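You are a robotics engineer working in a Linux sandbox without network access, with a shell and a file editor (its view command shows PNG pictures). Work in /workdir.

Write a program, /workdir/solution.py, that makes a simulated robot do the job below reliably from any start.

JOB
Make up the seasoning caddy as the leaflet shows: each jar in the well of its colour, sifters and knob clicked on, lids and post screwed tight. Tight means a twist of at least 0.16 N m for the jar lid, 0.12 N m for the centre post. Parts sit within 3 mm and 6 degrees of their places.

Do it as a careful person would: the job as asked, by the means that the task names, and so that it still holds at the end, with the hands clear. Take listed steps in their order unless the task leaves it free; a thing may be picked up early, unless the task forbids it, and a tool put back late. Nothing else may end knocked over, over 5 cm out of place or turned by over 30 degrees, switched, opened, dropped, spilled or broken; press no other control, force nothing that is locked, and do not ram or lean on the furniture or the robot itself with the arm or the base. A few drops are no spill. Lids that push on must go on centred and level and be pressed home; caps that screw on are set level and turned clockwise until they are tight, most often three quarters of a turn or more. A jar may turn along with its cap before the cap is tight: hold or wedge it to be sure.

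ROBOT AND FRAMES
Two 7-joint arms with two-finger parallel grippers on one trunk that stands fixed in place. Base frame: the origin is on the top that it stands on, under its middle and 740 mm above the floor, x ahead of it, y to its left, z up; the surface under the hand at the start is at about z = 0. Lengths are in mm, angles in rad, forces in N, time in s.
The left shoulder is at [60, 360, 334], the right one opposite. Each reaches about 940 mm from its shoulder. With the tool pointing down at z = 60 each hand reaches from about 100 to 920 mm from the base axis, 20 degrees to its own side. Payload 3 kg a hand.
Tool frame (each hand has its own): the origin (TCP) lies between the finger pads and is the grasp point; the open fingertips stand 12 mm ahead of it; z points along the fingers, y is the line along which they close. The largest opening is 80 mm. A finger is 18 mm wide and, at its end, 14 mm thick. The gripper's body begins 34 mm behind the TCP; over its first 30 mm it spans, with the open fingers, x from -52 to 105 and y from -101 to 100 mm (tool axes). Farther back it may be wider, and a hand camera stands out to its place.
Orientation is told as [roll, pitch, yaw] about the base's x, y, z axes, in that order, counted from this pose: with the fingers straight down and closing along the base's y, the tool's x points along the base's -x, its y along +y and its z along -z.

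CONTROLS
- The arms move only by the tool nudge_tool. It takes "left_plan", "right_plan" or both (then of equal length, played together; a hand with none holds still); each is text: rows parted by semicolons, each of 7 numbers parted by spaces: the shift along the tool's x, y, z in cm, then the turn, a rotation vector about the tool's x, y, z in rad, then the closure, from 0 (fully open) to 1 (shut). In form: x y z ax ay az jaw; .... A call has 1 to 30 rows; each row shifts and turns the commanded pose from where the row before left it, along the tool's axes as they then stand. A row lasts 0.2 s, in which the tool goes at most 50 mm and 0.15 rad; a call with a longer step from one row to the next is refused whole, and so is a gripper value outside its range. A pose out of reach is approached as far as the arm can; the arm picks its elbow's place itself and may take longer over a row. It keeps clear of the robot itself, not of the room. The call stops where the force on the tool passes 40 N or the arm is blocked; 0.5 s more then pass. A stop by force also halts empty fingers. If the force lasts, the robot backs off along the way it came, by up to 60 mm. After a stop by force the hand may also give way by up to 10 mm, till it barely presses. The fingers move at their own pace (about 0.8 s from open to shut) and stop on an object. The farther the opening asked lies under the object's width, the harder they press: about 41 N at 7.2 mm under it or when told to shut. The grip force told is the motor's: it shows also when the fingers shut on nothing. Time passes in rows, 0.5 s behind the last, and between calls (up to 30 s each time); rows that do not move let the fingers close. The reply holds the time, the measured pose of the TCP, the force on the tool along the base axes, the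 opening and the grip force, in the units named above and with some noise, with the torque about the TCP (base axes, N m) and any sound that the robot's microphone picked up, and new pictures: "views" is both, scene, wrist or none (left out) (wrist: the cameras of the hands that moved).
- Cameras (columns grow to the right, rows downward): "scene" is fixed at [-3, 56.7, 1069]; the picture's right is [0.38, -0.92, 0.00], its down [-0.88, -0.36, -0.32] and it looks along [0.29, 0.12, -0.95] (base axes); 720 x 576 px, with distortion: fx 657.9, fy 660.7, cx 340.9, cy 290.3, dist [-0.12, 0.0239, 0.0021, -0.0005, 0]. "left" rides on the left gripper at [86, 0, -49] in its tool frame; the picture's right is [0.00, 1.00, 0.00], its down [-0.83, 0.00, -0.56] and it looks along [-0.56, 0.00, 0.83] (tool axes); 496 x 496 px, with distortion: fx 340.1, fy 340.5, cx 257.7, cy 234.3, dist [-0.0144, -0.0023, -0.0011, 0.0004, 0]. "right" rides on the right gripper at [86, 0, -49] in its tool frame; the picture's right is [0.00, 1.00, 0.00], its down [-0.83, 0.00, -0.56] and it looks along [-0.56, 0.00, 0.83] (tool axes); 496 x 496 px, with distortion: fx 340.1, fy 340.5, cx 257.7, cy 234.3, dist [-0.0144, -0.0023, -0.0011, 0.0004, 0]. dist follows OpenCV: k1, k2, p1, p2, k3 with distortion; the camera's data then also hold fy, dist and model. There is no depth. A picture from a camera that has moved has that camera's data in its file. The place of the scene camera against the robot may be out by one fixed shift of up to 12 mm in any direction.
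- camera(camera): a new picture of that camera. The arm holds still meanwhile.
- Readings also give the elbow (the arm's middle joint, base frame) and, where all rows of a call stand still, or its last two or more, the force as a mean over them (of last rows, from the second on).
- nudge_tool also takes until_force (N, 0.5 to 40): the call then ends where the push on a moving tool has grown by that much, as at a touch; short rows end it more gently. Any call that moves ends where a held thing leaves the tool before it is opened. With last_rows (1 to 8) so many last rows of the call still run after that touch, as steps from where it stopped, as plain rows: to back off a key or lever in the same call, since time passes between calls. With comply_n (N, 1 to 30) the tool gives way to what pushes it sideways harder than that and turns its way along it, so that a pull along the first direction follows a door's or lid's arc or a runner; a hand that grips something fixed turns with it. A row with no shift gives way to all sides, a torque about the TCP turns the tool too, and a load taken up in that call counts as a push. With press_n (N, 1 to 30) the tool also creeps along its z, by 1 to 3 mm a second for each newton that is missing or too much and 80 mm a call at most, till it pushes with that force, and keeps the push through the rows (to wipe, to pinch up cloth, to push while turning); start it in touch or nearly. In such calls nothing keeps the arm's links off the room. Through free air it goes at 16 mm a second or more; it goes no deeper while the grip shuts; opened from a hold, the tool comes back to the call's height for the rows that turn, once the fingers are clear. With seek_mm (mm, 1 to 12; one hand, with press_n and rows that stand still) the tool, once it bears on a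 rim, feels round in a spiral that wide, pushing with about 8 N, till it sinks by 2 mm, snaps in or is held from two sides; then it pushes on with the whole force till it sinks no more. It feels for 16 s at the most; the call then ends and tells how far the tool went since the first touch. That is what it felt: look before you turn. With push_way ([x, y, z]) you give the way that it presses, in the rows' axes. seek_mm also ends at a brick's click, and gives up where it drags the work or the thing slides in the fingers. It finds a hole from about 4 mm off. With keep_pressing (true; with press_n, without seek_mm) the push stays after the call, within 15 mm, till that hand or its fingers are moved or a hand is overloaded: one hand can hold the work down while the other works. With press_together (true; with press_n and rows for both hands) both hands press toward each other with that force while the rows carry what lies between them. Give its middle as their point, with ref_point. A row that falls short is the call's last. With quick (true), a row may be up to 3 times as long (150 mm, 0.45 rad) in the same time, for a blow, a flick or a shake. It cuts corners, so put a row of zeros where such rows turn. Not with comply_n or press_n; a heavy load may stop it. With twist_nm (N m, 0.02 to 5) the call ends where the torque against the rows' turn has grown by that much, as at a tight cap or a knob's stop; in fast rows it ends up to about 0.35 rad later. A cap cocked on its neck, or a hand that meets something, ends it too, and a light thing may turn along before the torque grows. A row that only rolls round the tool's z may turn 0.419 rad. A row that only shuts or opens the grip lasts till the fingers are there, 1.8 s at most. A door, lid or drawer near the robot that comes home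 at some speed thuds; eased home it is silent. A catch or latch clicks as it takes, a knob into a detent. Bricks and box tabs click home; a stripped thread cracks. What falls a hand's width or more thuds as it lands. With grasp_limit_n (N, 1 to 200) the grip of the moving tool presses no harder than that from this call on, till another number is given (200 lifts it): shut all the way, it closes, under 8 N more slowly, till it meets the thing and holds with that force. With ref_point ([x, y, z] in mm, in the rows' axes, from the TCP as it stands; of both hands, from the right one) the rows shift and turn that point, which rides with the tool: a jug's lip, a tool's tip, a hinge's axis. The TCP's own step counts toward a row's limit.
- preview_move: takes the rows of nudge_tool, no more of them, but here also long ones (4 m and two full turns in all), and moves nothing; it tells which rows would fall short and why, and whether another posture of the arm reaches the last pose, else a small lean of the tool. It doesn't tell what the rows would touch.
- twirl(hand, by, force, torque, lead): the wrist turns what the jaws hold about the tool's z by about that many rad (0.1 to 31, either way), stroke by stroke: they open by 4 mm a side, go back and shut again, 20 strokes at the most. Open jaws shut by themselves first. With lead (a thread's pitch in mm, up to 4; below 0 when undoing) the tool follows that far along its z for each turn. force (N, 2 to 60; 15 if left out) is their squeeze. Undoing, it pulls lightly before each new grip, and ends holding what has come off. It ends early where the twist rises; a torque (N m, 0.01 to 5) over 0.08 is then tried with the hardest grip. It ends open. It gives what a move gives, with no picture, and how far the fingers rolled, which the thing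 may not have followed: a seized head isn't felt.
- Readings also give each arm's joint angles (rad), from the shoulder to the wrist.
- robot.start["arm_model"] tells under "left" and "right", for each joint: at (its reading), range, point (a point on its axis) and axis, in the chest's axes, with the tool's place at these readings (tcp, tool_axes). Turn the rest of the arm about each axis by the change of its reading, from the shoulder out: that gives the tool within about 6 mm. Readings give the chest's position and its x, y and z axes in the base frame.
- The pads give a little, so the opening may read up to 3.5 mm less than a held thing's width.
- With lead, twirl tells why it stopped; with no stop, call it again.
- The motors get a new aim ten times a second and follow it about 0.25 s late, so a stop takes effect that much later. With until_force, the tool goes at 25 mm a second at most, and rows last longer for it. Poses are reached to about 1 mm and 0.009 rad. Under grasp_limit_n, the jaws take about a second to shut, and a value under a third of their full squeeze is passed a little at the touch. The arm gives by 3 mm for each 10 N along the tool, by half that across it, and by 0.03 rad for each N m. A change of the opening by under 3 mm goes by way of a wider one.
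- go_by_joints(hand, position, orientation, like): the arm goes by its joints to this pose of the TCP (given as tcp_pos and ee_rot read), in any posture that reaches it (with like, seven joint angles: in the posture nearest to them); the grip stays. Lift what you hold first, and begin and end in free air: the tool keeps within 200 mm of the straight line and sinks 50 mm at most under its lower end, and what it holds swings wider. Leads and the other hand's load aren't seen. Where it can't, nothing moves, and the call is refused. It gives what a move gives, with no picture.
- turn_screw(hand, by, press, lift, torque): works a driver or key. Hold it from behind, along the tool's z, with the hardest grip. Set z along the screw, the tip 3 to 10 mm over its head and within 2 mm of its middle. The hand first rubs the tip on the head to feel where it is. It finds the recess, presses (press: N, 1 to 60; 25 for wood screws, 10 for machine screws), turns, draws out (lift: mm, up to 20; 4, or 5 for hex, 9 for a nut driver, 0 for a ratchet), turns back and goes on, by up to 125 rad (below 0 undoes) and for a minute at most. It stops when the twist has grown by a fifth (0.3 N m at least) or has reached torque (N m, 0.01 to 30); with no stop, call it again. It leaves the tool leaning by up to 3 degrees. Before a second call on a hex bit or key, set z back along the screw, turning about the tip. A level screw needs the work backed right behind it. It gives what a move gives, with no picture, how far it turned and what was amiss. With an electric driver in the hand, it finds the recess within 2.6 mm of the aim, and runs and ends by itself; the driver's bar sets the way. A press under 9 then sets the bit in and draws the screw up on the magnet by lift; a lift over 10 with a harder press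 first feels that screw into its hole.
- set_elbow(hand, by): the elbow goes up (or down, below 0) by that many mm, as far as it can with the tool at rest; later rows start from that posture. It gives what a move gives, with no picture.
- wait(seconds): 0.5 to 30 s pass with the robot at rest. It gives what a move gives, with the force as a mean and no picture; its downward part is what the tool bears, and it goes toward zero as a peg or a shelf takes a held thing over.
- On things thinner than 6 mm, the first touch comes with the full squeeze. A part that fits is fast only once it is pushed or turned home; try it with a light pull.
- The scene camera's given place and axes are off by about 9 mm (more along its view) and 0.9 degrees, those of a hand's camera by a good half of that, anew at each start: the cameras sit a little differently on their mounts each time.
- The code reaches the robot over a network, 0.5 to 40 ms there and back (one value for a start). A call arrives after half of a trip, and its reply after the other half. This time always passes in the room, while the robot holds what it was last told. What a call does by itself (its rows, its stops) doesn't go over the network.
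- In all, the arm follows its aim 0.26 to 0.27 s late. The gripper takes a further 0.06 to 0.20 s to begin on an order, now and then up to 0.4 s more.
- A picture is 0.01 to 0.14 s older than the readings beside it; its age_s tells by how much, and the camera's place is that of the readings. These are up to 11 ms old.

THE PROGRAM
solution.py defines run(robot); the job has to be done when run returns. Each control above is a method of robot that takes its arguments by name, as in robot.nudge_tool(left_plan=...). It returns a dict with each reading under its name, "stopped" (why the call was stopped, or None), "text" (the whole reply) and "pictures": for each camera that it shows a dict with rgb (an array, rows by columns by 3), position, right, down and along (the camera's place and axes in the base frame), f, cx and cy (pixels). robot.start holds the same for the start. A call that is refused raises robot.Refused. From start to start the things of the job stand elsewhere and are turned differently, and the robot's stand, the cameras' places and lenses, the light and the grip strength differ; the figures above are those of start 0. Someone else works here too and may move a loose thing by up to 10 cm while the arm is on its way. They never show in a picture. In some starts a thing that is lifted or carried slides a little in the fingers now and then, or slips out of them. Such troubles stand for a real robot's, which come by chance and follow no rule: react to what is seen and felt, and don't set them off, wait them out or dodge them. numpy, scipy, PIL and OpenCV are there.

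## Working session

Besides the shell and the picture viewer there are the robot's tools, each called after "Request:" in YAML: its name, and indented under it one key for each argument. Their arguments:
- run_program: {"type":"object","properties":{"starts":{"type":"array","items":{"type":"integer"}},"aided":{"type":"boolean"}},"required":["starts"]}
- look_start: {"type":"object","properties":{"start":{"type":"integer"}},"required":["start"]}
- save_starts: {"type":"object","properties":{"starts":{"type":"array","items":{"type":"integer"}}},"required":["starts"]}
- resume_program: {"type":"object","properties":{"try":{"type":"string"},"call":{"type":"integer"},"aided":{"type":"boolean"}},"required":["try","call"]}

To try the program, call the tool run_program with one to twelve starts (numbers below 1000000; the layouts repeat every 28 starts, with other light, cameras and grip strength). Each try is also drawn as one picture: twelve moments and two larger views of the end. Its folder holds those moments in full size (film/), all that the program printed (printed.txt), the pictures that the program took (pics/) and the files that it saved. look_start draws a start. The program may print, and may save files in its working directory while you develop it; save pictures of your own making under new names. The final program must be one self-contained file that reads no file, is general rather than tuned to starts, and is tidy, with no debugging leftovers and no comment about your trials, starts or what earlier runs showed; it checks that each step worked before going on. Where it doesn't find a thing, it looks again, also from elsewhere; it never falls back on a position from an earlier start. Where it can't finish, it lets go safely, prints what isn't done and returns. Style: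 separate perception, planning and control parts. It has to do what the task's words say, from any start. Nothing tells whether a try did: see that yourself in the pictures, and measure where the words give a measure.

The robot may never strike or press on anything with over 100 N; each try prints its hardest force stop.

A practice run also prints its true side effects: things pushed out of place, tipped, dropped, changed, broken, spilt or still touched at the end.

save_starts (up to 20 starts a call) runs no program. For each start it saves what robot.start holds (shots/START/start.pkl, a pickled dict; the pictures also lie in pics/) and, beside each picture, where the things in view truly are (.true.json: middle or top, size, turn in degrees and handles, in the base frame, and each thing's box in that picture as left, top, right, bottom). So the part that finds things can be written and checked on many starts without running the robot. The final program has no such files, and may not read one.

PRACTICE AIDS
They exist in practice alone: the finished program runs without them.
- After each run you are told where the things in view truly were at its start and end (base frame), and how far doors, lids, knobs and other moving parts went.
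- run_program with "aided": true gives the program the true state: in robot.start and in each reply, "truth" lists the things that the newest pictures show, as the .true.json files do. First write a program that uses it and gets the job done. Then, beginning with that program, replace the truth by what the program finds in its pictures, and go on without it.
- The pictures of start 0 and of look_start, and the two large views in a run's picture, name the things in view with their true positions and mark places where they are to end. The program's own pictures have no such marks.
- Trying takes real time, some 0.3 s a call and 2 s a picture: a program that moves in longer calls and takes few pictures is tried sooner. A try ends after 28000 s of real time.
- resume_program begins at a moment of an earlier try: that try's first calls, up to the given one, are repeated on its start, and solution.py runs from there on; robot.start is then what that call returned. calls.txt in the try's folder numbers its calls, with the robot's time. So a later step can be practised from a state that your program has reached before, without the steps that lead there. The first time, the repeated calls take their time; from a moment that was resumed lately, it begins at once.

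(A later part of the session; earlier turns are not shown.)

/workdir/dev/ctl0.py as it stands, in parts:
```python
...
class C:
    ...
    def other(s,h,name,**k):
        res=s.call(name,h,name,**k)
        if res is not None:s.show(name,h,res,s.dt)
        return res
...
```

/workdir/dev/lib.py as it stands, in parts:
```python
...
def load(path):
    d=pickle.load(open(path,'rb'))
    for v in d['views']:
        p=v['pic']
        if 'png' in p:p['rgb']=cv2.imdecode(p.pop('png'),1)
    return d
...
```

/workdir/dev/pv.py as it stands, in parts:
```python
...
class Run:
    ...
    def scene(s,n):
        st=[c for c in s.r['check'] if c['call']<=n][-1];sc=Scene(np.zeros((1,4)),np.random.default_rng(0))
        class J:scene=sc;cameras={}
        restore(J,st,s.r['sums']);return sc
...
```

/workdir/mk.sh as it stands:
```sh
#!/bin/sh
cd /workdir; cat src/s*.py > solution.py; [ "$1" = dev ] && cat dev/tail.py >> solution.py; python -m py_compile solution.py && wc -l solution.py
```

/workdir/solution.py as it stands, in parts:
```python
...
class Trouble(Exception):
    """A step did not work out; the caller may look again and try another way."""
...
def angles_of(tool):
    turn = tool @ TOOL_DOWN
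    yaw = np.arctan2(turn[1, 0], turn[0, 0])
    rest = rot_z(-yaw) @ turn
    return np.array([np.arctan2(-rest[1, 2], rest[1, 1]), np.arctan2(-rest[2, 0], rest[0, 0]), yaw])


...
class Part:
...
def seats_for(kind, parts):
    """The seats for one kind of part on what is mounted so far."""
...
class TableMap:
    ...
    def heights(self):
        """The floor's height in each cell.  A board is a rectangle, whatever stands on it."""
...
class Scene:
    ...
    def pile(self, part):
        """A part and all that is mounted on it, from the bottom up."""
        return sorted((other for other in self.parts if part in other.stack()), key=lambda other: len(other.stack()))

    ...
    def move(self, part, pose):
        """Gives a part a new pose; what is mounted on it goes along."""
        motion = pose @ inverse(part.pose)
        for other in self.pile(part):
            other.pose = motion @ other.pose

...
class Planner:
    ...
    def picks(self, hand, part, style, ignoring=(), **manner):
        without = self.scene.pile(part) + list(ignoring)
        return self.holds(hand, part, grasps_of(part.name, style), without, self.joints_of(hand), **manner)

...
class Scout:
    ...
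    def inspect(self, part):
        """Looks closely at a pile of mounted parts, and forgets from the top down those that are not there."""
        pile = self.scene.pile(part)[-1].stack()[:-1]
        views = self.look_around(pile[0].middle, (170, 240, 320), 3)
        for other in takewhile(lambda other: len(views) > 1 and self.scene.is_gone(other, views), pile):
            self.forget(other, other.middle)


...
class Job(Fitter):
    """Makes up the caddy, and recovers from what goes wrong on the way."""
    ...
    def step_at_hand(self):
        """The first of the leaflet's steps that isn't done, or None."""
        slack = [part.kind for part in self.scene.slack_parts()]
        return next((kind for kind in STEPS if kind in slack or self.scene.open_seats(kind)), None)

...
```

```bash
cd /workdir && sed -n 560,660p runs/050_start229/log.txt | cut -c1-200 | grep -v "go_by" ; python - <<'EOF'
import glob,os,cv2,numpy as np
ps=sorted(glob.glob('/workdir/runs/050_start229/pics/*.png'),key=lambda p:int(os.path.basename(p).split('_')[0]))
ps=[p for p in ps if not os.path.basename(p).startswith('000')]
cams=[int(l.split()[0]) for l in open('/workdir/runs/050_start229/calls.txt') if 'camera' in l]
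print(len(ps),len(cams))
sel=[(c,p) for c,p in zip(cams,ps) if 312<=c<=318 or 395<=c<=490][:20]
ims=[]
for c,p in sel:
    im=cv2.resize(cv2.imread(p),(330,330),interpolation=cv2.INTER_AREA);cv2.putText(im,str(c),(4,16),0,0.6,(0,255,255),2);ims.append(im)
while len(ims)%5: ims.append(np.zeros_like(ims[0]))
cv2.imwrite('/workdir/m229.png',np.vstack([np.hstack(ims[i:i+5]) for i in range(0,len(ims),5)]))
EOF
```

```text
ADVANCE lid at call 418
  #419 757.1 nudge1 l  p=[118.7, 695.0, 469.9] e=[0.0, 0.0, 1.4] F=[0.0, -0.3, 0.1] T=[0.01, 0.0, 0.01] op=57.9 cpu 0.4
  #425 camera left cpu 0.0
CONFIRM sifter False grades [-0.79] moved [0. 0. 0.] at [364.3 378.7 103.2] 
RECOVER the blue jar is not where it was
  #427 camera left cpu 0.0
  #429 camera left cpu 0.0
  #431 camera left cpu 0.0
  #433 camera left cpu 0.0
  #436 camera left cpu 0.0
ADVANCE jar at call 436
  #438 camera left cpu 0.0
  #441 camera left cpu 0.0
FIND blue jar [[438.0, 468.0, 28.0]]
ADVANCE jar at call 441
MOVE blue jar left from [438.1 468.   27.7] to table [380. 600.   8.] cost 15.4
  #442 787.9 nudge1 l  p=[278.2, 464.1, 95.5] e=[-0.0, 1.2, 2.36] F=[-0.6, 0.5, -0.3] T=[0.0, -0.04, 0.01] op=65.4 cpu 2.0
  #446 camera left cpu 0.0
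CONFIRM blue jar True grades [0.38, 0.4, 0.41, 0.13, 0.14, 0.22, 0.22, 0.02, 0.18] moved [1.2 0.6 2.1] at [439.3 468.6  29.8] 
  #447 796.4 nudge15 l {'until_force': 5} p=[460.9, 467.5, 36.4] e=[-0.37, 0.63, -0.28] F=[-0.3, 0.0, -0.1] T=[0.02, -0.03, 0.0] op=65.4 cpu 0.2
  #448 798.0 nudge1 l  p=[461.4, 468.2, 37.5] e=[-0.37, 0.64, -0.28] F=[-1.4, -0.8, 4.3] T=[0.02, 0.03, -0.01] op=47.6 cpu 0.0
  #449 camera left cpu 0.0
HELD blue jar support [0.26] best 0.26 change [-0.6  0.6  0.3  0.6 -0.4 -0.1] given  seen 
  #450 799.5 nudge4 l  p=[460.5, 467.4, 78.2] e=[-0.37, 0.64, -0.28] F=[0.4, -0.1, -0.5] T=[0.03, -0.05, 0.01] op=45.5 cpu 0.0
  #453 camera left cpu 0.0
HELD blue jar support [0.31] best 0.36 change [-0.8 -0.4  1.5 -0.6  3.2 -0. ] given  seen 
  #455 808.4 nudge19 l {'until_force': 4} p=[388.9, 604.3, 82.0] e=[-0.01, -0.96, -2.62] F=[0.9, -0.2, 0.9] T=[-0.02, 0.01, 0.01] op=45.5 cpu 0.0 stopped in row 10 (left hand): force changed; the comm
LOWERED to [ 0.2 -0.   4.1]
  #456 809.4 nudge1 l  p=[387.8, 604.5, 81.8] e=[-0.01, -0.96, -2.62] F=[-0.3, -0.1, 0.0] T=[-0.01, 0.04, 0.01] op=58.4 cpu 0.0
  #457 810.9 nudge5 l  p=[427.2, 626.2, 114.4] e=[-0.01, -0.96, -2.62] F=[-0.3, 1.1, -0.5] T=[0.0, -0.04, 0.03] op=58.4 cpu 0.0
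ADVANCE jar at call 457
MOVE blue jar left from [380.  600.   55.7] to seat [364.4 378.4  10. ] cost 3.7
  #459 camera left cpu 0.0
CONFIRM blue jar False grades [0.15, 0.1] moved [0. 0. 0.] at [380.  600.   55.7] 
RECOVER the blue jar is not where it was
ADVANCE jar at call 459
  #461 camera left cpu 0.0
  #463 camera left cpu 0.0
FIND blue jar [[381.0, 598.0, 56.0]]
ADVANCE jar at call 463
MOVE blue jar left from [380.9 598.4  55.6] to seat [364.4 378.4  10. ] cost 3.5
  #465 camera left cpu 0.0
CONFIRM blue jar True grades [0.28, 0.22, 0.29, 0.24] moved [ 0.6  0.1 -0.1] at [381.4 598.4  55.5] 
  #466 823.9 nudge16 l {'until_force': 5} p=[381.9, 598.5, 77.3] e=[-0.0, -0.2, -0.92] F=[0.8, 0.2, -0.1] T=[-0.02, 0.03, -0.02] op=58.4 cpu 0.2
  #467 825.3 nudge1 l  p=[381.9, 598.5, 77.1] e=[-0.0, -0.2, -0.92] F=[0.4, 0.1, 0.5] T=[0.02, 0.0, -0.02] op=43.5 cpu 0.0
  #468 camera left cpu 0.0
HELD blue jar support [0.53] best 0.53 change [ 0.  -0.1  0.2 -0.  -0.5  0. ] given  seen 
  #469 826.8 nudge4 l  p=[381.7, 598.7, 119.9] e=[0.0, -0.2, -0.92] F=[-0.1, 1.2, -0.9] T=[-0.02, -0.02, -0.01] op=43.5 cpu 0.0
  #472 camera left cpu 0.0
HELD blue jar support [0.62] best 0.62 change [-0.2 -0.   0.1 -0.  -0.  -0. ] given  seen 
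CONFIRM caddy True grades [0.37, 0.5] moved [-0.1  0.1  0. ] at [356.6 306.9  20. ] 
  #474 835.2 nudge22 l {'until_force': 6} p=[364.2, 378.5, 79.3] e=[0.0, -0.2, -1.68] F=[0.8, 0.3, 0.5] T=[0.04, 0.01, 0.02] op=43.5 cpu 0.0 stopped in row 19 (left hand): force changed; the commanded
LOWERED to [0.  0.3 0. ]
  #475 836.2 nudge1 l  p=[364.2, 378.5, 79.3] e=[0.0, -0.2, -1.68] F=[0.1, 0.2, -1.2] T=[0.01, 0.01, 0.0] op=58.6 cpu 0.0
  #476 837.8 nudge5 l  p=[364.1, 389.6, 132.9] e=[0.0, -0.2, -1.68] F=[0.2, 0.9, -1.0] T=[-0.01, 0.0, 0.02] op=58.6 cpu 0.0
ADVANCE sifter at call 476
  #478 camera left cpu 0.0
  #480 camera left cpu 0.0
FIND sifter []
  #483 camera left cpu 0.0
FIND sifter []
  #485 camera left cpu 0.0
FIND sifter []
  #487 camera left cpu 0.0
  #489 camera left cpu 0.0
  #491 camera left cpu 0.0
605 605
```

View /workdir/m229.png

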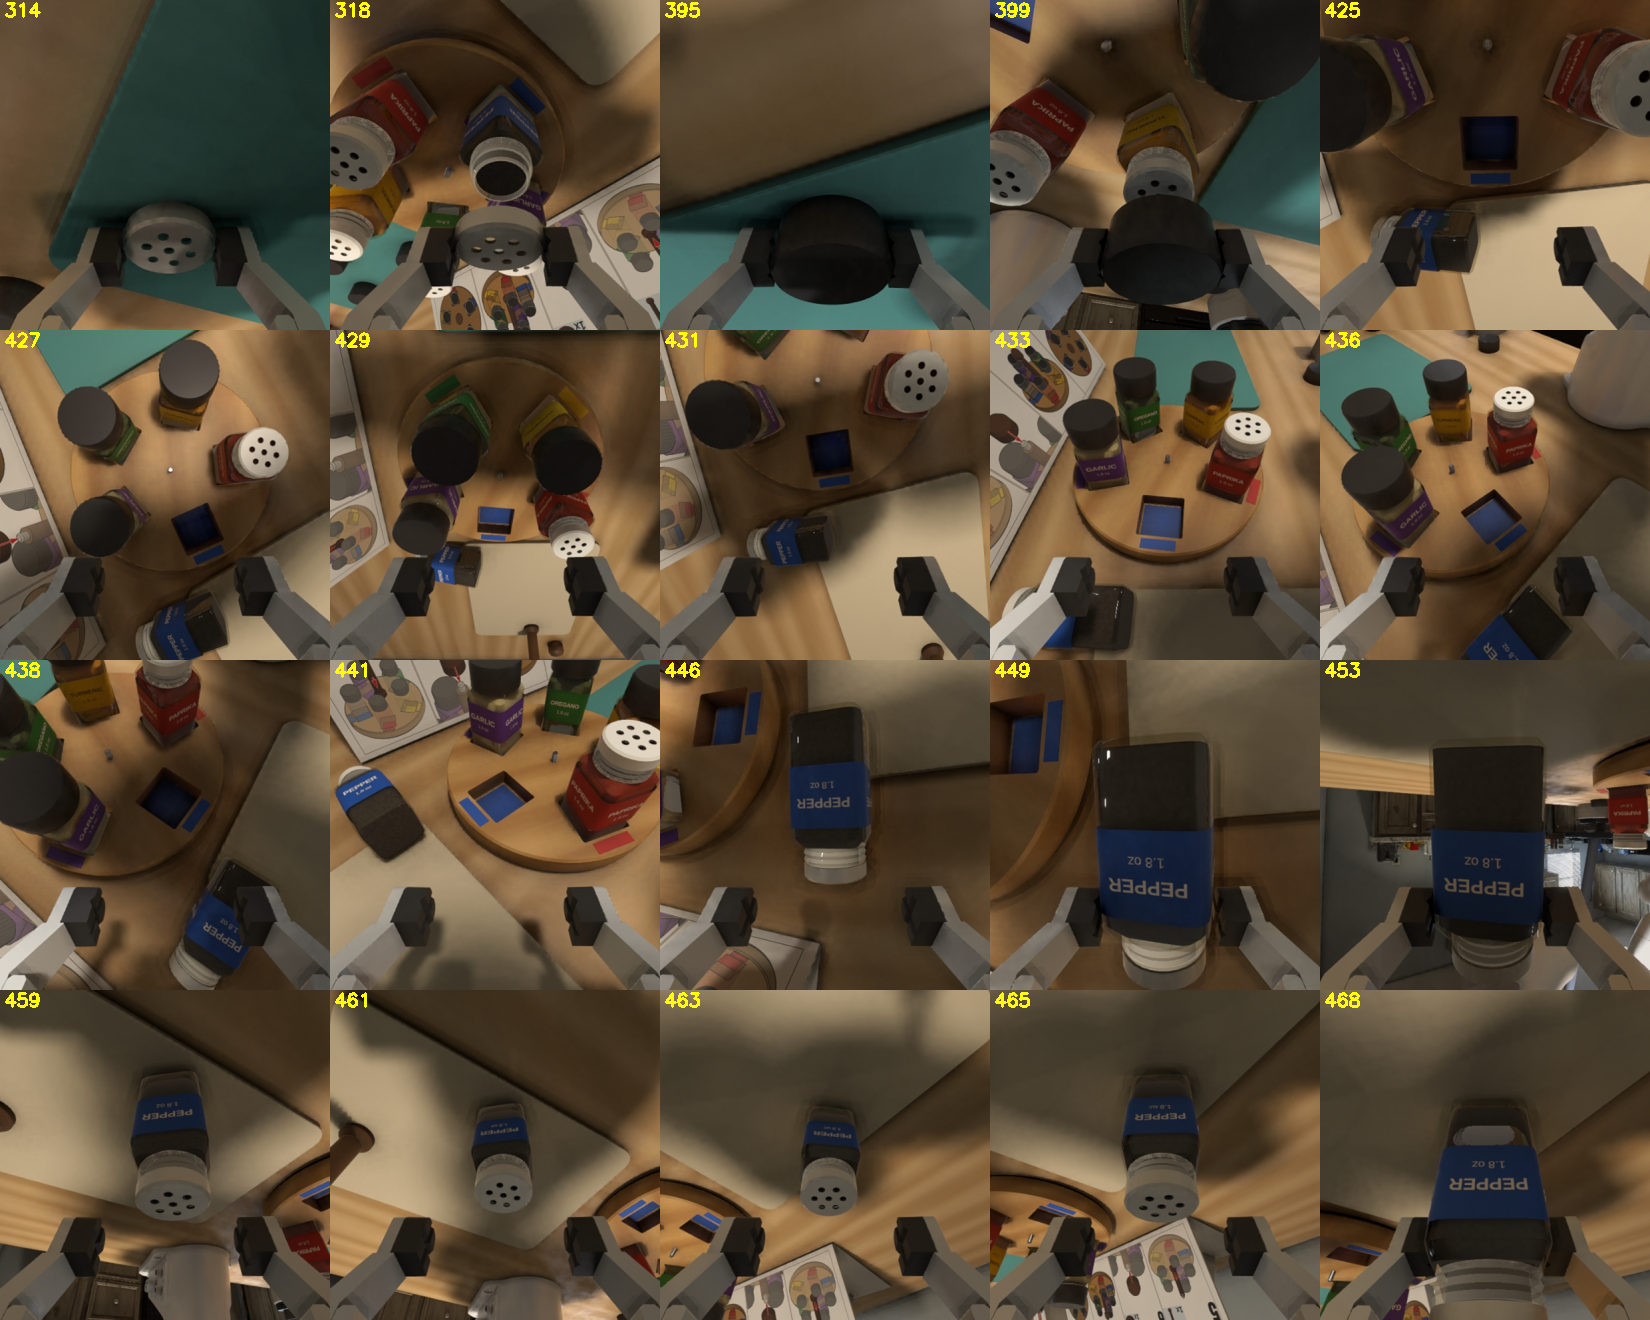

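```bash
cd /workdir; ls -l --time-style=full-iso runs/050_start*/printed.txt runs/049_start*/printed.txt runs/049_start212/solution.py runs/049_start212/pics/000_left.png runs/050_start215/pics/000_left.png final_049.py | awk '{print $7,$9}' | cut -c1-8,19-; sed -n 419,531p runs/050_start229/log.txt | grep "^  #" | grep -v camera | sed 's/ cpu.*//; s/{[^}]*}//; s/ T=.*op/ op/' | cut -c1-120; python - <<'EOF'
import glob,os,cv2,numpy as np
ps=sorted(glob.glob('/workdir/runs/050_start229/pics/*.png'),key=lambda p:int(os.path.basename(p).split('_')[0]))
ps=[p for p in ps if not os.path.basename(p).startswith('000')]
cams=[int(l.split()[0]) for l in open('/workdir/runs/050_start229/calls.txt') if 'camera' in l]
sel=[(c,p) for c,p in zip(cams,ps) if 319<=c<=395][:20]
ims=[]
for c,p in sel:
    im=cv2.resize(cv2.imread(p),(330,330),interpolation=cv2.INTER_AREA);cv2.putText(im,str(c),(4,16),0,0.6,(0,255,255),2);ims.append(im)
while len(ims)%4: ims.append(np.zeros_like(ims[0]))
cv2.imwrite('/workdir/m229b.png',np.vstack([np.hstack(ims[i:i+4]) for i in range(0,len(ims),4)]))
EOF
```

```text
13:36:43 final_049.py
00:00:00 runs/049_start212/pics/000_left.png
14:26:59 runs/049_start212/printed.txt
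13:38:00 runs/049_start212/solution.py
14:24:25 runs/049_start213/printed.txt
14:28:39 runs/049_start214/printed.txt
14:29:43 runs/049_start215/printed.txt
14:25:30 runs/049_start216/printed.txt
14:33:54 runs/049_start217/printed.txt
14:26:05 runs/049_start218/printed.txt
14:24:10 runs/049_start219/printed.txt
14:28:40 runs/049_start220/printed.txt
14:25:14 runs/049_start221/printed.txt
14:27:42 runs/049_start222/printed.txt
14:25:48 runs/049_start223/printed.txt
00:00:00 runs/050_start215/pics/000_left.png
15:19:55 runs/050_start215/printed.txt
15:15:31 runs/050_start216/printed.txt
15:23:46 runs/050_start224/printed.txt
15:19:52 runs/050_start225/printed.txt
15:18:32 runs/050_start226/printed.txt
15:18:19 runs/050_start227/printed.txt
15:19:32 runs/050_start228/printed.txt
16:40:49 runs/050_start229/printed.txt
15:20:37 runs/050_start230/printed.txt
15:19:15 runs/050_start231/printed.txt
15:16:06 runs/050_start232/printed.txt
15:15:05 runs/050_start233/printed.txt
  #319 534.5 go_by l  p=[362.5, 380.6, 127.6] e=[0.0, -0.08, -0.9] F=[-1.1, 0.6, 0.5] op=37.4
  #320 538.0 nudge18 l  p=[363.1, 380.6, 112.7] e=[0.0, -0.09, -0.9] F=[0.8, -0.5, 1.1] op=37.2
  #321 539.0 nudge1 l  p=[363.0, 380.7, 112.6] e=[0.0, -0.09, -0.9] F=[-0.4, 1.0, 0.6] op=53.5
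  #322 540.5 nudge5 l  p=[359.8, 384.3, 168.0] e=[0.0, -0.09, -0.9] F=[0.3, -0.3, 0.6] op=53.5
  #323 542.7 nudge1 l  p=[360.0, 384.2, 167.8] e=[0.0, -0.09, -0.9] F=[0.3, 0.5, 0.3] op=61.5
  #324 544.7 go_by l  p=[431.5, 245.5, 174.7] e=[0.05, 0.05, -1.67] F=[0.4, 0.5, -0.6] op=61.5
  #325 546.1 go_by l  p=[403.3, 128.2, 77.9] e=[0.0, 0.0, -2.08] F=[-0.1, 0.6, 0.6] op=61.5
  #327 549.9 nudge15 l  p=[403.4, 127.2, 23.0] e=[0.0, -0.0, -2.08] F=[-0.5, -1.0, 0.6] op=61.5
  #328 551.4 nudge1 l  p=[403.3, 127.3, 22.8] e=[0.0, -0.0, -2.08] F=[0.0, -0.5, -0.1] op=46.2
  #330 552.8 nudge4 l  p=[402.6, 127.8, 64.2] e=[0.0, -0.0, -2.08] F=[0.3, 0.9, -0.4] op=46.2
  #331 554.1 go_by l  p=[402.6, 128.6, 168.4] e=[0.0, -0.0, -2.08] F=[-0.6, 0.6, -0.1] op=46.2
  #332 555.4 go_by l  p=[392.3, 244.3, 145.7] e=[0.0, -0.0, -2.07] F=[-0.4, -0.5, -0.1] op=46.2
  #334 556.3 go_by l  p=[391.6, 243.0, 130.3] e=[0.0, -0.0, -2.07] F=[0.1, -0.4, -0.7] op=46.2
  #335 559.8 nudge19 l  p=[392.2, 243.3, 109.1] e=[0.0, -0.0, -2.07] F=[-1.3, 0.2, 0.3] op=46.2
  #336 563.7 nudge17 l  p=[392.4, 243.9, 108.2] e=[-0.0, -0.0, 2.51] F=[0.3, 0.9, 3.5] op=46.2
  #337 564.9 nudge1 l  p=[392.3, 243.7, 107.1] e=[-0.0, -0.0, 2.51] F=[-0.3, -0.4, -0.2] op=66.2
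  #338 567.2 nudge8 l  p=[391.8, 243.2, 106.9] e=[-0.0, 0.0, -0.87] F=[-0.1, -0.1, -0.3] op=66.2
  #339 568.0 go_by l  p=[392.0, 243.3, 107.9] e=[-0.0, 0.0, -0.87] F=[0.0, -0.9, -0.1] op=66.2
  #340 569.7 nudge1 l  p=[392.1, 243.3, 107.9] e=[-0.0, 0.0, -0.87] F=[0.4, -0.4, -0.5] op=46.3
  #341 576.0 nudge29 l  p=[392.2, 243.5, 105.6] e=[-0.01, 0.0, 2.51] F=[1.0, 1.4, 2.1] op=46.3
  #342 577.2 nudge1 l  p=[392.1, 243.5, 104.7] e=[-0.0, 0.0, 2.51] F=[0.2, 1.8, 0.0] op=66.2
  #343 579.5 nudge8 l  p=[392.3, 243.7, 104.7] e=[0.0, -0.01, -0.87] F=[0.1, -0.2, 0.0] op=66.2
  #344 580.3 go_by l  p=[392.6, 243.6, 105.7] e=[0.0, 0.0, -0.87] F=[-0.3, 0.0, 0.5] op=66.2
  #345 582.0 nudge1 l  p=[392.4, 243.6, 105.6] e=[0.0, 0.0, -0.87] F=[0.5, 0.4, 0.5] op=45.7
  #346 587.1 nudge23 l  p=[392.2, 243.9, 104.3] e=[0.0, 0.0, -3.13] F=[-0.5, 0.4, 2.6] op=45.7
  #347 593.7 nudge30 l  p=[392.2, 244.0, 104.0] e=[0.0, 0.0, 2.7] F=[-0.7, -0.8, 3.5] op=45.7
  #348 594.9 nudge1 l  p=[392.6, 243.4, 102.1] e=[0.0, 0.0, 2.7] F=[0.4, -0.2, 0.2] op=65.7
  #349 597.1 nudge8 l  p=[392.3, 243.5, 102.6] e=[0.0, -0.0, -0.67] F=[0.7, -0.3, -0.3] op=65.7
  #350 597.9 go_by l  p=[392.4, 243.4, 104.2] e=[0.0, -0.0, -0.68] F=[0.5, -0.7, 0.2] op=65.7
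  #351 599.6 nudge1 l  p=[392.5, 243.5, 104.2] e=[0.0, -0.0, -0.68] F=[-0.2, 0.3, -0.8] op=45.9
  #352 606.2 nudge30 l  p=[392.7, 243.7, 103.8] e=[-0.0, -0.0, -1.12] F=[-1.0, -0.7, 4.1] op=45.9
  #353 610.3 nudge30 l  p=[392.6, 243.7, 103.7] e=[-0.0, -0.0, -1.3] F=[0.2, -0.6, 0.5] op=45.9
  #354 611.5 nudge1 l  p=[392.6, 243.7, 103.7] e=[-0.0, -0.0, -1.3] F=[-1.1, -0.1, -0.9] op=61.2
  #355 613.0 nudge5 l  p=[392.3, 243.3, 158.8] e=[-0.0, -0.0, -1.3] F=[-0.5, -0.1, 0.4] op=61.2
  #356 615.1 go_by l  p=[371.2, 137.0, 171.8] e=[0.0, 0.0, -1.4] F=[0.6, 0.1, -0.2] op=61.2
  #357 616.5 go_by l  p=[310.3, 39.0, 78.2] e=[0.0, 0.0, -1.49] F=[-0.4, 0.7, 0.7] op=61.2
  #359 620.4 nudge16 l  p=[311.2, 38.3, 23.1] e=[-0.0, -0.0, -1.49] F=[0.2, 0.7, 0.9] op=61.2
  #360 622.1 nudge1 l  p=[311.2, 38.4, 23.2] e=[-0.0, -0.0, -1.49] F=[-0.5, -0.6, 0.7] op=46.4
  #362 623.5 nudge4 l  p=[310.6, 39.4, 64.3] e=[-0.0, -0.0, -1.49] F=[-0.5, 0.1, 0.2] op=46.4
  #363 625.4 go_by l  p=[380.9, 127.6, 193.7] e=[0.02, 0.0, -0.59] F=[0.2, 0.8, -0.7] op=46.4
  #364 626.6 go_by l  p=[404.4, 176.0, 193.7] e=[0.02, -0.01, -0.13] F=[0.2, 1.0, 0.4] op=46.4
  #365 628.7 go_by l  p=[426.8, 321.9, 145.8] e=[0.0, 0.0, 1.23] F=[-0.1, 0.1, -0.2] op=46.4
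  #367 629.6 go_by l  p=[427.7, 324.5, 130.5] e=[-0.0, -0.01, 1.23] F=[0.7, 0.5, 0.2] op=46.4
  #368 630.4 go_by l  p=[427.6, 324.4, 130.7] e=[-0.0, -0.01, 1.23] F=[-0.1, -0.2, 0.6] op=46.4
  #369 633.9 nudge18 l  p=[427.1, 322.9, 109.8] e=[0.0, 0.0, 1.23] F=[-0.5, -0.1, 0.1] op=46.4
  #370 640.3 nudge29 l  p=[427.0, 323.6, 107.7] e=[-0.0, 0.0, -1.67] F=[-1.0, -3.0, 1.8] op=46.4
  #371 644.7 nudge19 l  p=[426.9, 322.5, 106.0] e=[-0.0, 0.0, 2.71] F=[-1.8, -3.4, 5.8] op=46.4
  #372 646.3 nudge1 l  p=[426.8, 322.5, 105.9] e=[-0.0, 0.0, 2.71] F=[-0.3, 0.3, 0.3] op=66.4
  #373 648.5 nudge8 l  p=[427.1, 323.9, 104.3] e=[0.01, 0.01, -0.66] F=[0.2, 0.3, 0.0] op=66.4
  #374 649.3 go_by l  p=[427.4, 323.5, 105.7] e=[0.0, -0.0, -0.67] F=[0.8, -0.9, 1.2] op=66.4
  #375 651.0 nudge1 l  p=[427.3, 323.5, 105.6] e=[0.0, -0.0, -0.67] F=[0.1, 0.0, -0.6] op=45.6
  #376 655.8 nudge21 l  p=[427.3, 322.7, 104.3] e=[0.01, -0.0, -2.72] F=[0.5, -4.3, 2.8] op=45.6
  #377 662.4 nudge30 l  p=[427.5, 322.8, 103.9] e=[0.01, -0.01, 3.11] F=[0.0, -2.8, 4.3] op=45.6
  #378 663.8 nudge1 l  p=[427.3, 322.8, 103.8] e=[0.01, -0.01, 3.11] F=[0.3, -0.1, -0.1] op=65.7
  #379 666.0 nudge8 l  p=[426.4, 323.1, 102.0] e=[-0.0, 0.01, -0.26] F=[0.3, -0.3, 0.2] op=65.7
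  #380 666.8 go_by l  p=[427.0, 323.7, 104.2] e=[0.0, -0.0, -0.28] F=[-1.0, 0.1, 0.3] op=65.7
  #381 668.5 nudge1 l  p=[426.9, 323.6, 104.1] e=[0.0, -0.0, -0.28] F=[-0.3, -0.3, 0.2] op=46.3
  #382 675.1 nudge30 l  p=[427.0, 322.9, 103.8] e=[0.0, -0.0, -0.72] F=[-0.3, -1.9, 2.7] op=46.3
  #383 678.3 nudge30 l  p=[426.9, 322.8, 103.7] e=[0.0, -0.0, -0.9] F=[0.0, -1.2, -0.2] op=46.3
  #384 679.3 nudge1 l  p=[426.9, 322.8, 103.6] e=[0.0, -0.0, -0.9] F=[0.2, -0.3, 0.1] op=61.4
  #385 680.9 nudge5 l  p=[426.4, 323.1, 158.4] e=[0.0, -0.0, -0.9] F=[-0.2, -0.1, 0.2] op=61.4
  #386 682.3 nudge1 r  p=[118.6, -694.5, 470.2] e=[0.0, 0.0, -1.39] F=[0.0, 1.0, -0.1] op=60.5
  #387 684.4 go_by l  p=[373.2, 599.5, 307.8] e=[-0.0, -0.01, 0.25] F=[-0.1, 0.4, -0.2] op=61.4
  #388 686.4 go_by l  p=[118.5, 695.0, 470.3] e=[-0.0, -0.0, 1.4] F=[-0.4, -0.6, -0.6] op=61.4
  #389 689.7 go_by r  p=[478.4, -493.1, 318.7] e=[-0.02, 0.02, 0.68] F=[0.2, 0.4, -0.7] op=60.5
  #390 692.1 go_by r  p=[386.8, -35.3, 147.5] e=[0.0, 0.0, 2.75] F=[-0.6, 0.0, 0.1] op=60.5
  #391 693.1 go_by r  p=[387.1, -35.4, 77.7] e=[0.0, -0.0, 2.75] F=[0.1, 0.5, 0.7] op=60.5
  #393 696.9 nudge15 r  p=[387.1, -35.1, 22.6] e=[-0.0, 0.0, 2.76] F=[-0.1, -0.2, -0.4] op=60.5
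  #394 698.4 nudge1 r  p=[387.1, -35.1, 22.7] e=[-0.0, 0.0, 2.76] F=[0.0, 0.6, 1.1] op=46.1
  #396 700.5 nudge4 r  p=[387.6, -34.6, 64.8] e=[-0.0, 0.0, 2.76] F=[0.2, 0.1, -0.2] op=46.1
  #397 702.0 go_by r  p=[389.1, 63.8, 193.5] e=[-0.0, 0.01, 2.99] F=[-0.2, -0.7, 0.8] op=46.1
  #398 703.7 go_by r  p=[309.4, 252.0, 145.6] e=[0.0, -0.0, -2.81] F=[0.4, -0.3, 0.2] op=46.1
```

View /workdir/m229b.png

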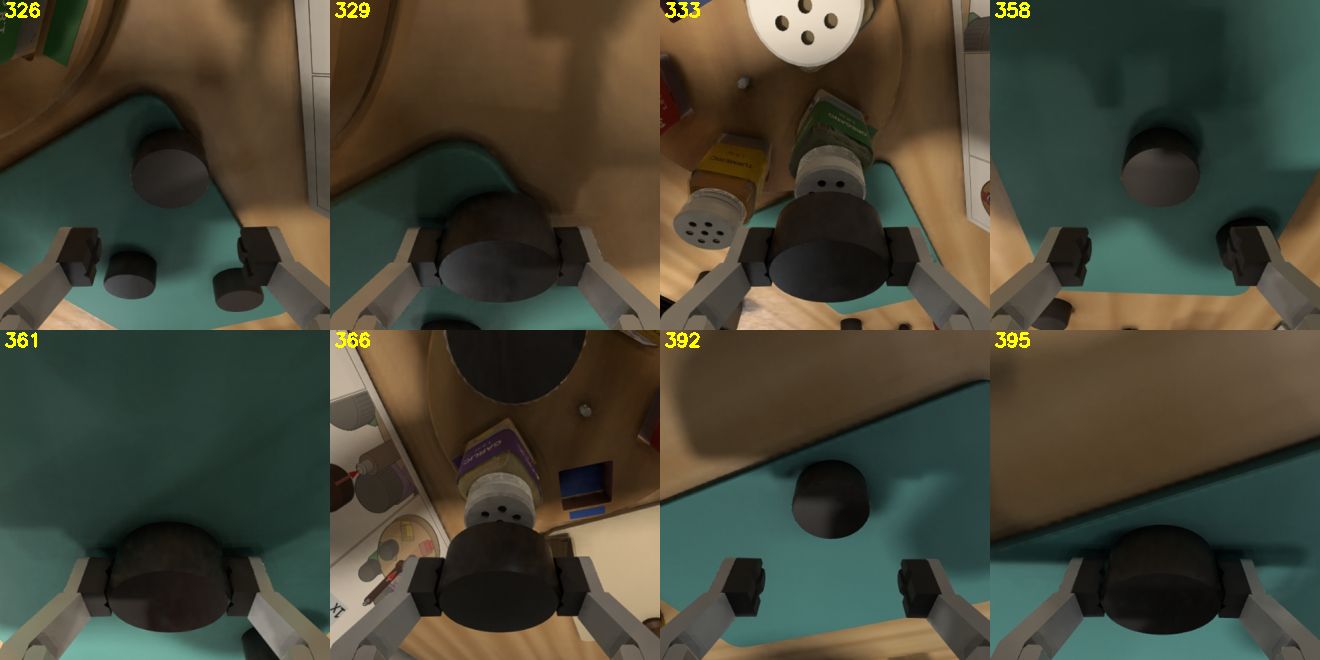

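```bash
cd /workdir && grep -n -A22 "^def grade" src/s2d_parts.py; grep -n -B1 -A32 "^class Seat" src/s1_shapes.py; grep -n -A16 "^class Part" src/s1_shapes.py; cat dev/ed.py; cat dryall.sh; ls dev
```

```text
81:def grade(part, sights, spread, reaches):
82-    """Fits a part to its edges.  Returns how well edges and colours bear it out: above 0 it is there.
83-
84-    The edges in the hollow of an upturned cap are faint, so it gets an allowance.
85-    """
86-    support = fit_edges({part: sights}, {part: spread}, reaches=reaches)[part]
87-    names = [name for name in SHAPES if name.endswith(part.kind)]
88-    scores = {name: colour_score(SHAPES[name], part.pose[None], sights) for name in names}
89-    (score,), (area,) = scores[part.name]
90-    mistaken = any(other > score + 0.1 * area for (other,), _ in scores.values())
91-    return support + 0.6 * score / (area + 300) - 0.58 - mistaken + 0.12 * (part.upturned and part.shape.bore > 0)
92-
93-
94-def best_fit(name, poses, sights, spread, reaches):
95-    """The best of the fits that begin at these poses: its grade and the part."""
96-    parts = [Part(name, pose) for pose in poses]
97-    return max(((grade(part, sights, spread, reaches), part) for part in parts), key=lambda fit: fit[0])
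98-
99-
100-def face_up(part):
101-    """Of the directions (base axes) in which a part's flat faces look, the one that is nearest to up."""
102-    axes = part.pose[:3, :3].T if part.shape.square else part.pose[:3, 2:3].T
103-    return max(np.r_[axes, -axes], key=lambda axis: axis[2])
216-@dataclass(eq=False)
217:class Seat:
218-    """Where a part of some name belongs."""
219-    name: str
220-    base: Part
221-    offset: np.ndarray
222-
223-    @property
224-    def pose(self):
225-        return self.base.pose @ self.offset
226-
227-
228-def seats_for(kind, parts):
229-    """The seats for one kind of part on what is mounted so far."""
230-    base_kind, height = {"jar": ("caddy", 0), "sifter": ("jar", 89.0), "lid": ("sifter", -10.0),
231-                         "post": ("caddy", CADDY_TOP), "knob": ("post", 125.4)}[kind]
232-    bases = [part for part in parts if part.kind == base_kind and part.stack()[-1].kind == "caddy"]
233-    if kind == "jar":
234-        return [Seat(colour + " jar", base, well_pose(colour)) for base in bases for colour in COLOURS]
235-    return [Seat(kind, base, shift(UP * height)) for base in bases]
168:class Part:
169-    name: str
170-    pose: np.ndarray
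171-    sights: list = field(default_factory=list)      # views, with depth pictures, of it where it is now
172-    base: "Part" = None                             # what it is mounted on
173-    turned: float = 0.0                             # how far it has been screwed on
174-    slack: bool = False                             # on its thread, but not tight yet
175-
176-    @property
177-    def shape(self):
178-        return SHAPES[self.name]
179-
180-    @property
181-    def kind(self):
182-        return self.name.split()[-1]
183-
184-    @property
def sub(f,a,b,n=1):
    if not f.endswith(('.py','.sh')): f+='.py'
    f='/workdir/'+(f if '/' in f else 'src/'+f)
    s=open(f).read(); assert s.count(a)==n,(f,a,s.count(a)); open(f,'w').write(s.replace(a,b))
export OMP_NUM_THREADS=1 OPENBLAS_NUM_THREADS=1; cd /workdir; echo "$@" | tr ' ' '\n' | xargs -P2 -I{} sh -c 'python -m dev.dry {} > /tmp/dry{}.txt 2>&1'; for n in "$@"; do uniq /tmp/dry$n.txt | grep -v "made up\|given up"; done
S.pkl
__pycache__
bench.py
c1.py
c2.py
c3.py
c4.py
c5.py
c6.py
c7.py
cal19.pkl
caps.py
cf.py
cfg.py
collect.py
colours.pkl
ctl0.py
dry.py
e1.py
ed.py
fnd.py
h1.py
h2.py
h3.py
hooks.py
j1.py
k0.py
kin.py
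l0.py
last.py
leaf.jpg
lib.py
m.jpg
m1.py
m2.jpg
mont.py
p0.py
p1.py
p2.py
p3.py
p4.py
p5.py
p6.py
p7.py
p8.py
p9.py
plan.py
poses.py
pp.sh
pv.py
q1.py
q2.py
q3.py
q4.py
q5.py
q6.py
re.py
reach.py
rec.py
scenes.pkl
scenes.py
sheet.py
sheet0.jpg
sheet1.jpg
sheet2.jpg
sheet3.jpg
sheet4.jpg
sheet5.jpg
sheet6.jpg
some.py
t1.py
t2.py
t3.py
t4.py
t5.py
t6.py
t7.py
t8.py
t9.py
tail.py
tidy.py
v0.py
v1.py
why.py
x1.py
x2.py
x3.py
x4.py
x5.py
x6.py
```

```bash
cd /workdir && export OMP_NUM_THREADS=1 OPENBLAS_NUM_THREADS=1 && sed -n 419,490p runs/050_start229/log.txt | grep -o "^  #[0-9]* .*heard.*" | sed 's/ p=.*heard/ heard/' | cut -c1-160
cat > dev/e1.py <<'EOF'
from dev.ed import sub
sub('s6_skills','''    """No hand can get at a part where it is believed to be."""

''','''    """No hand can get at a part where it is believed to be."""
    effort = 12

''')
sub('s6_skills','''class Dropped(Trouble):''','''class Lost(Trouble):
    """A search of the whole table has not found a part."""
    effort = 25


class Dropped(Trouble):''')
sub('s6_skills','raise Trouble(f"a {name} is nowhere to be seen")','raise Lost(f"a {name} is nowhere to be seen")')
sub('s6_skills','''went missing

    def forget''','''went missing
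        self.riders = {}                                # what was mounted on it then, from the bottom up

    def forget''')
sub('s6_skills','''            self.forget(other, other.middle)
''','''            self.forget(other, other.middle)
        if pile[-1] not in self.scene.parts:
            self.riders[pile[-1].name] = pile[::-1][1:]

    def recall_riders(self, part):
        """Expects on a part that is back in its seat what it carried when it went missing; returns those parts."""
        riders = self.riders.pop(part.name, [])
        for base, rider in zip([part] + riders, riders):
            seat, = seats_for(rider.kind, [base])
            rider.pose, rider.base, rider.sights = seat.pose, base, []
            self.scene.parts.append(rider)
            self.last_seen.pop(rider.name, None)
        return riders
''')
sub('s6_skills','''            part.sights = []
            self.planner.barred[hand].append(hold.joints)
''','''            part.sights = []
            self.planner.barred[hand].append(hold.joints)
            self.planner.thwarted.append(hold.tool)
''')
sub('s7_job','''            if not self.step_at_hand():
''','''            if self.recall_riders(move.part) or not self.step_at_hand():
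''')
sub('s7_job','(12 if isinstance(setback, Stuck) else 2)','getattr(setback, "effort", 2)')
sub('s4b_plan','''postures that have not worked out
''','''postures that have not worked out
        self.thwarted = []                              # tool poses that the fingers did not get to
''')
sub('s4b_plan','''        costs += np.maximum(0, 14 - gaps) / 4''','''        for change in (abs(tools - tool)[:, :3] for tool in self.thwarted):
            unsure += 5 * (change < [0.17, 0.17, 0.17, 10]).all((1, 2))
        costs += np.maximum(0, 14 - gaps) / 4''')
EOF
python -m dev.e1 && ./mk.sh && python -m dev.tidy && cat > dev/u1.py <<'EOF'
import sys,pickle,glob,os,numpy as np,cv2,types,importlib.util
sp=importlib.util.spec_from_file_location('S','/workdir/solution.py');S=importlib.util.module_from_spec(sp);sys.modules['S']=S;sp.loader.exec_module(S)
R=pickle.load(open('/workdir/runs/050_start229/rec.pkl','rb'))
ps=[p for p in sorted(glob.glob('/workdir/runs/050_start229/pics/*.png'),key=lambda p:int(os.path.basename(p).split('_')[0])) if not os.path.basename(p).startswith('000')]
cams=[i+1 for i,r in enumerate(R['rec']) if r[0]=='camera'];P=dict(zip(cams,ps))
robot=types.SimpleNamespace(start=pickle.load(open('/workdir/shots/0/start.pkl','rb')))
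job=S.Job(robot);s=job.scene
st=[c for c in R['check'] if c['call']==418][-1]
s.parts=[S.Part(n,p) for n,p,_ in st['parts']]
for p,(_,_,b) in zip(s.parts,st['parts']): p.base=None if b is None else s.parts[b]
s.leaflets,s.clutter,s.walls=st['leaflets'],st['clutter'],st['walls'];s.table.sums=R['sums'];s.floor=s.table.heights()
for h,c in job.cameras.items(): c.mount,c.error,c.cast=st['cams'][h]
job.planner.rest=st['rest']
def view(n):
    c,k,r=R['rec'][n-1];h=k['camera']
    job.rig.state=next(x[2] for x in R['rec'][n-1::-1] if x[2] and 'left_tcp_pos' in x[2])
    return job.view(h,{**r['pictures'][h],'rgb':cv2.imread(P[n])[...,::-1].copy()})
jar=next(p for p in s.parts if p.name=='blue jar');pose=jar.pose
job.look_around=lambda *a,**k:[view(n) for n in (431,433,436)]
job.inspect(jar);print({k:[p.name for p in v] for k,v in job.riders.items()},list(job.last_seen),job.step_at_hand())
job.last_seen.pop('blue jar');new=S.Part('blue jar',pose,[],s.caddy);s.parts.append(new)
print([p.name for p in job.recall_riders(new)],job.recall_riders(new))
job.look_around=lambda *a,**k:[view(n) for n in (478,480)]
job.inspect(new);print([p.name for p in s.pile(new)],s.pile(new)[-1].middle,job.riders,job.last_seen,job.step_at_hand())
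a=job.planner.picks('left',new,'fitting');job.planner.thwarted.append(a[0].tool);b=job.planner.picks('left',new,'fitting')
print([(round(h.cost,1),S.angles_of(h.tool).round(2).tolist()) for h in (a[0],b[0])])
EOF
timeout 100 python -m dev.u1; diff solution.py final_049.py | grep -c '^[<>]'
```

```text
  #320 538.0 nudge18 l {'until_force': 14} heard: snap stopped in row 15 (left hand): force changed; the commanded pose now lies on the row's lin
2857 solution.py
blank runs []
long [] trailing []
unused ['__str__']
io ['                print(f"Setback: {setback}")', '                print(f"While withdrawing: {trouble}")', '        print("Not fitted: " + ", ".join(undone) if undone else "The caddy is made up.")', '        print(f"Stopped: {trouble}")']
{'blue jar': ['sifter']} ['sifter', 'blue jar'] jar
['sifter'] []
['blue jar', 'sifter'] [364.28822014 378.70909356 103.23764423] {} {} lid
[(np.float64(2.0), [0.0, -0.2, -1.69]), (np.float64(2.3), [0.0, -0.4, -1.69])]
29
```

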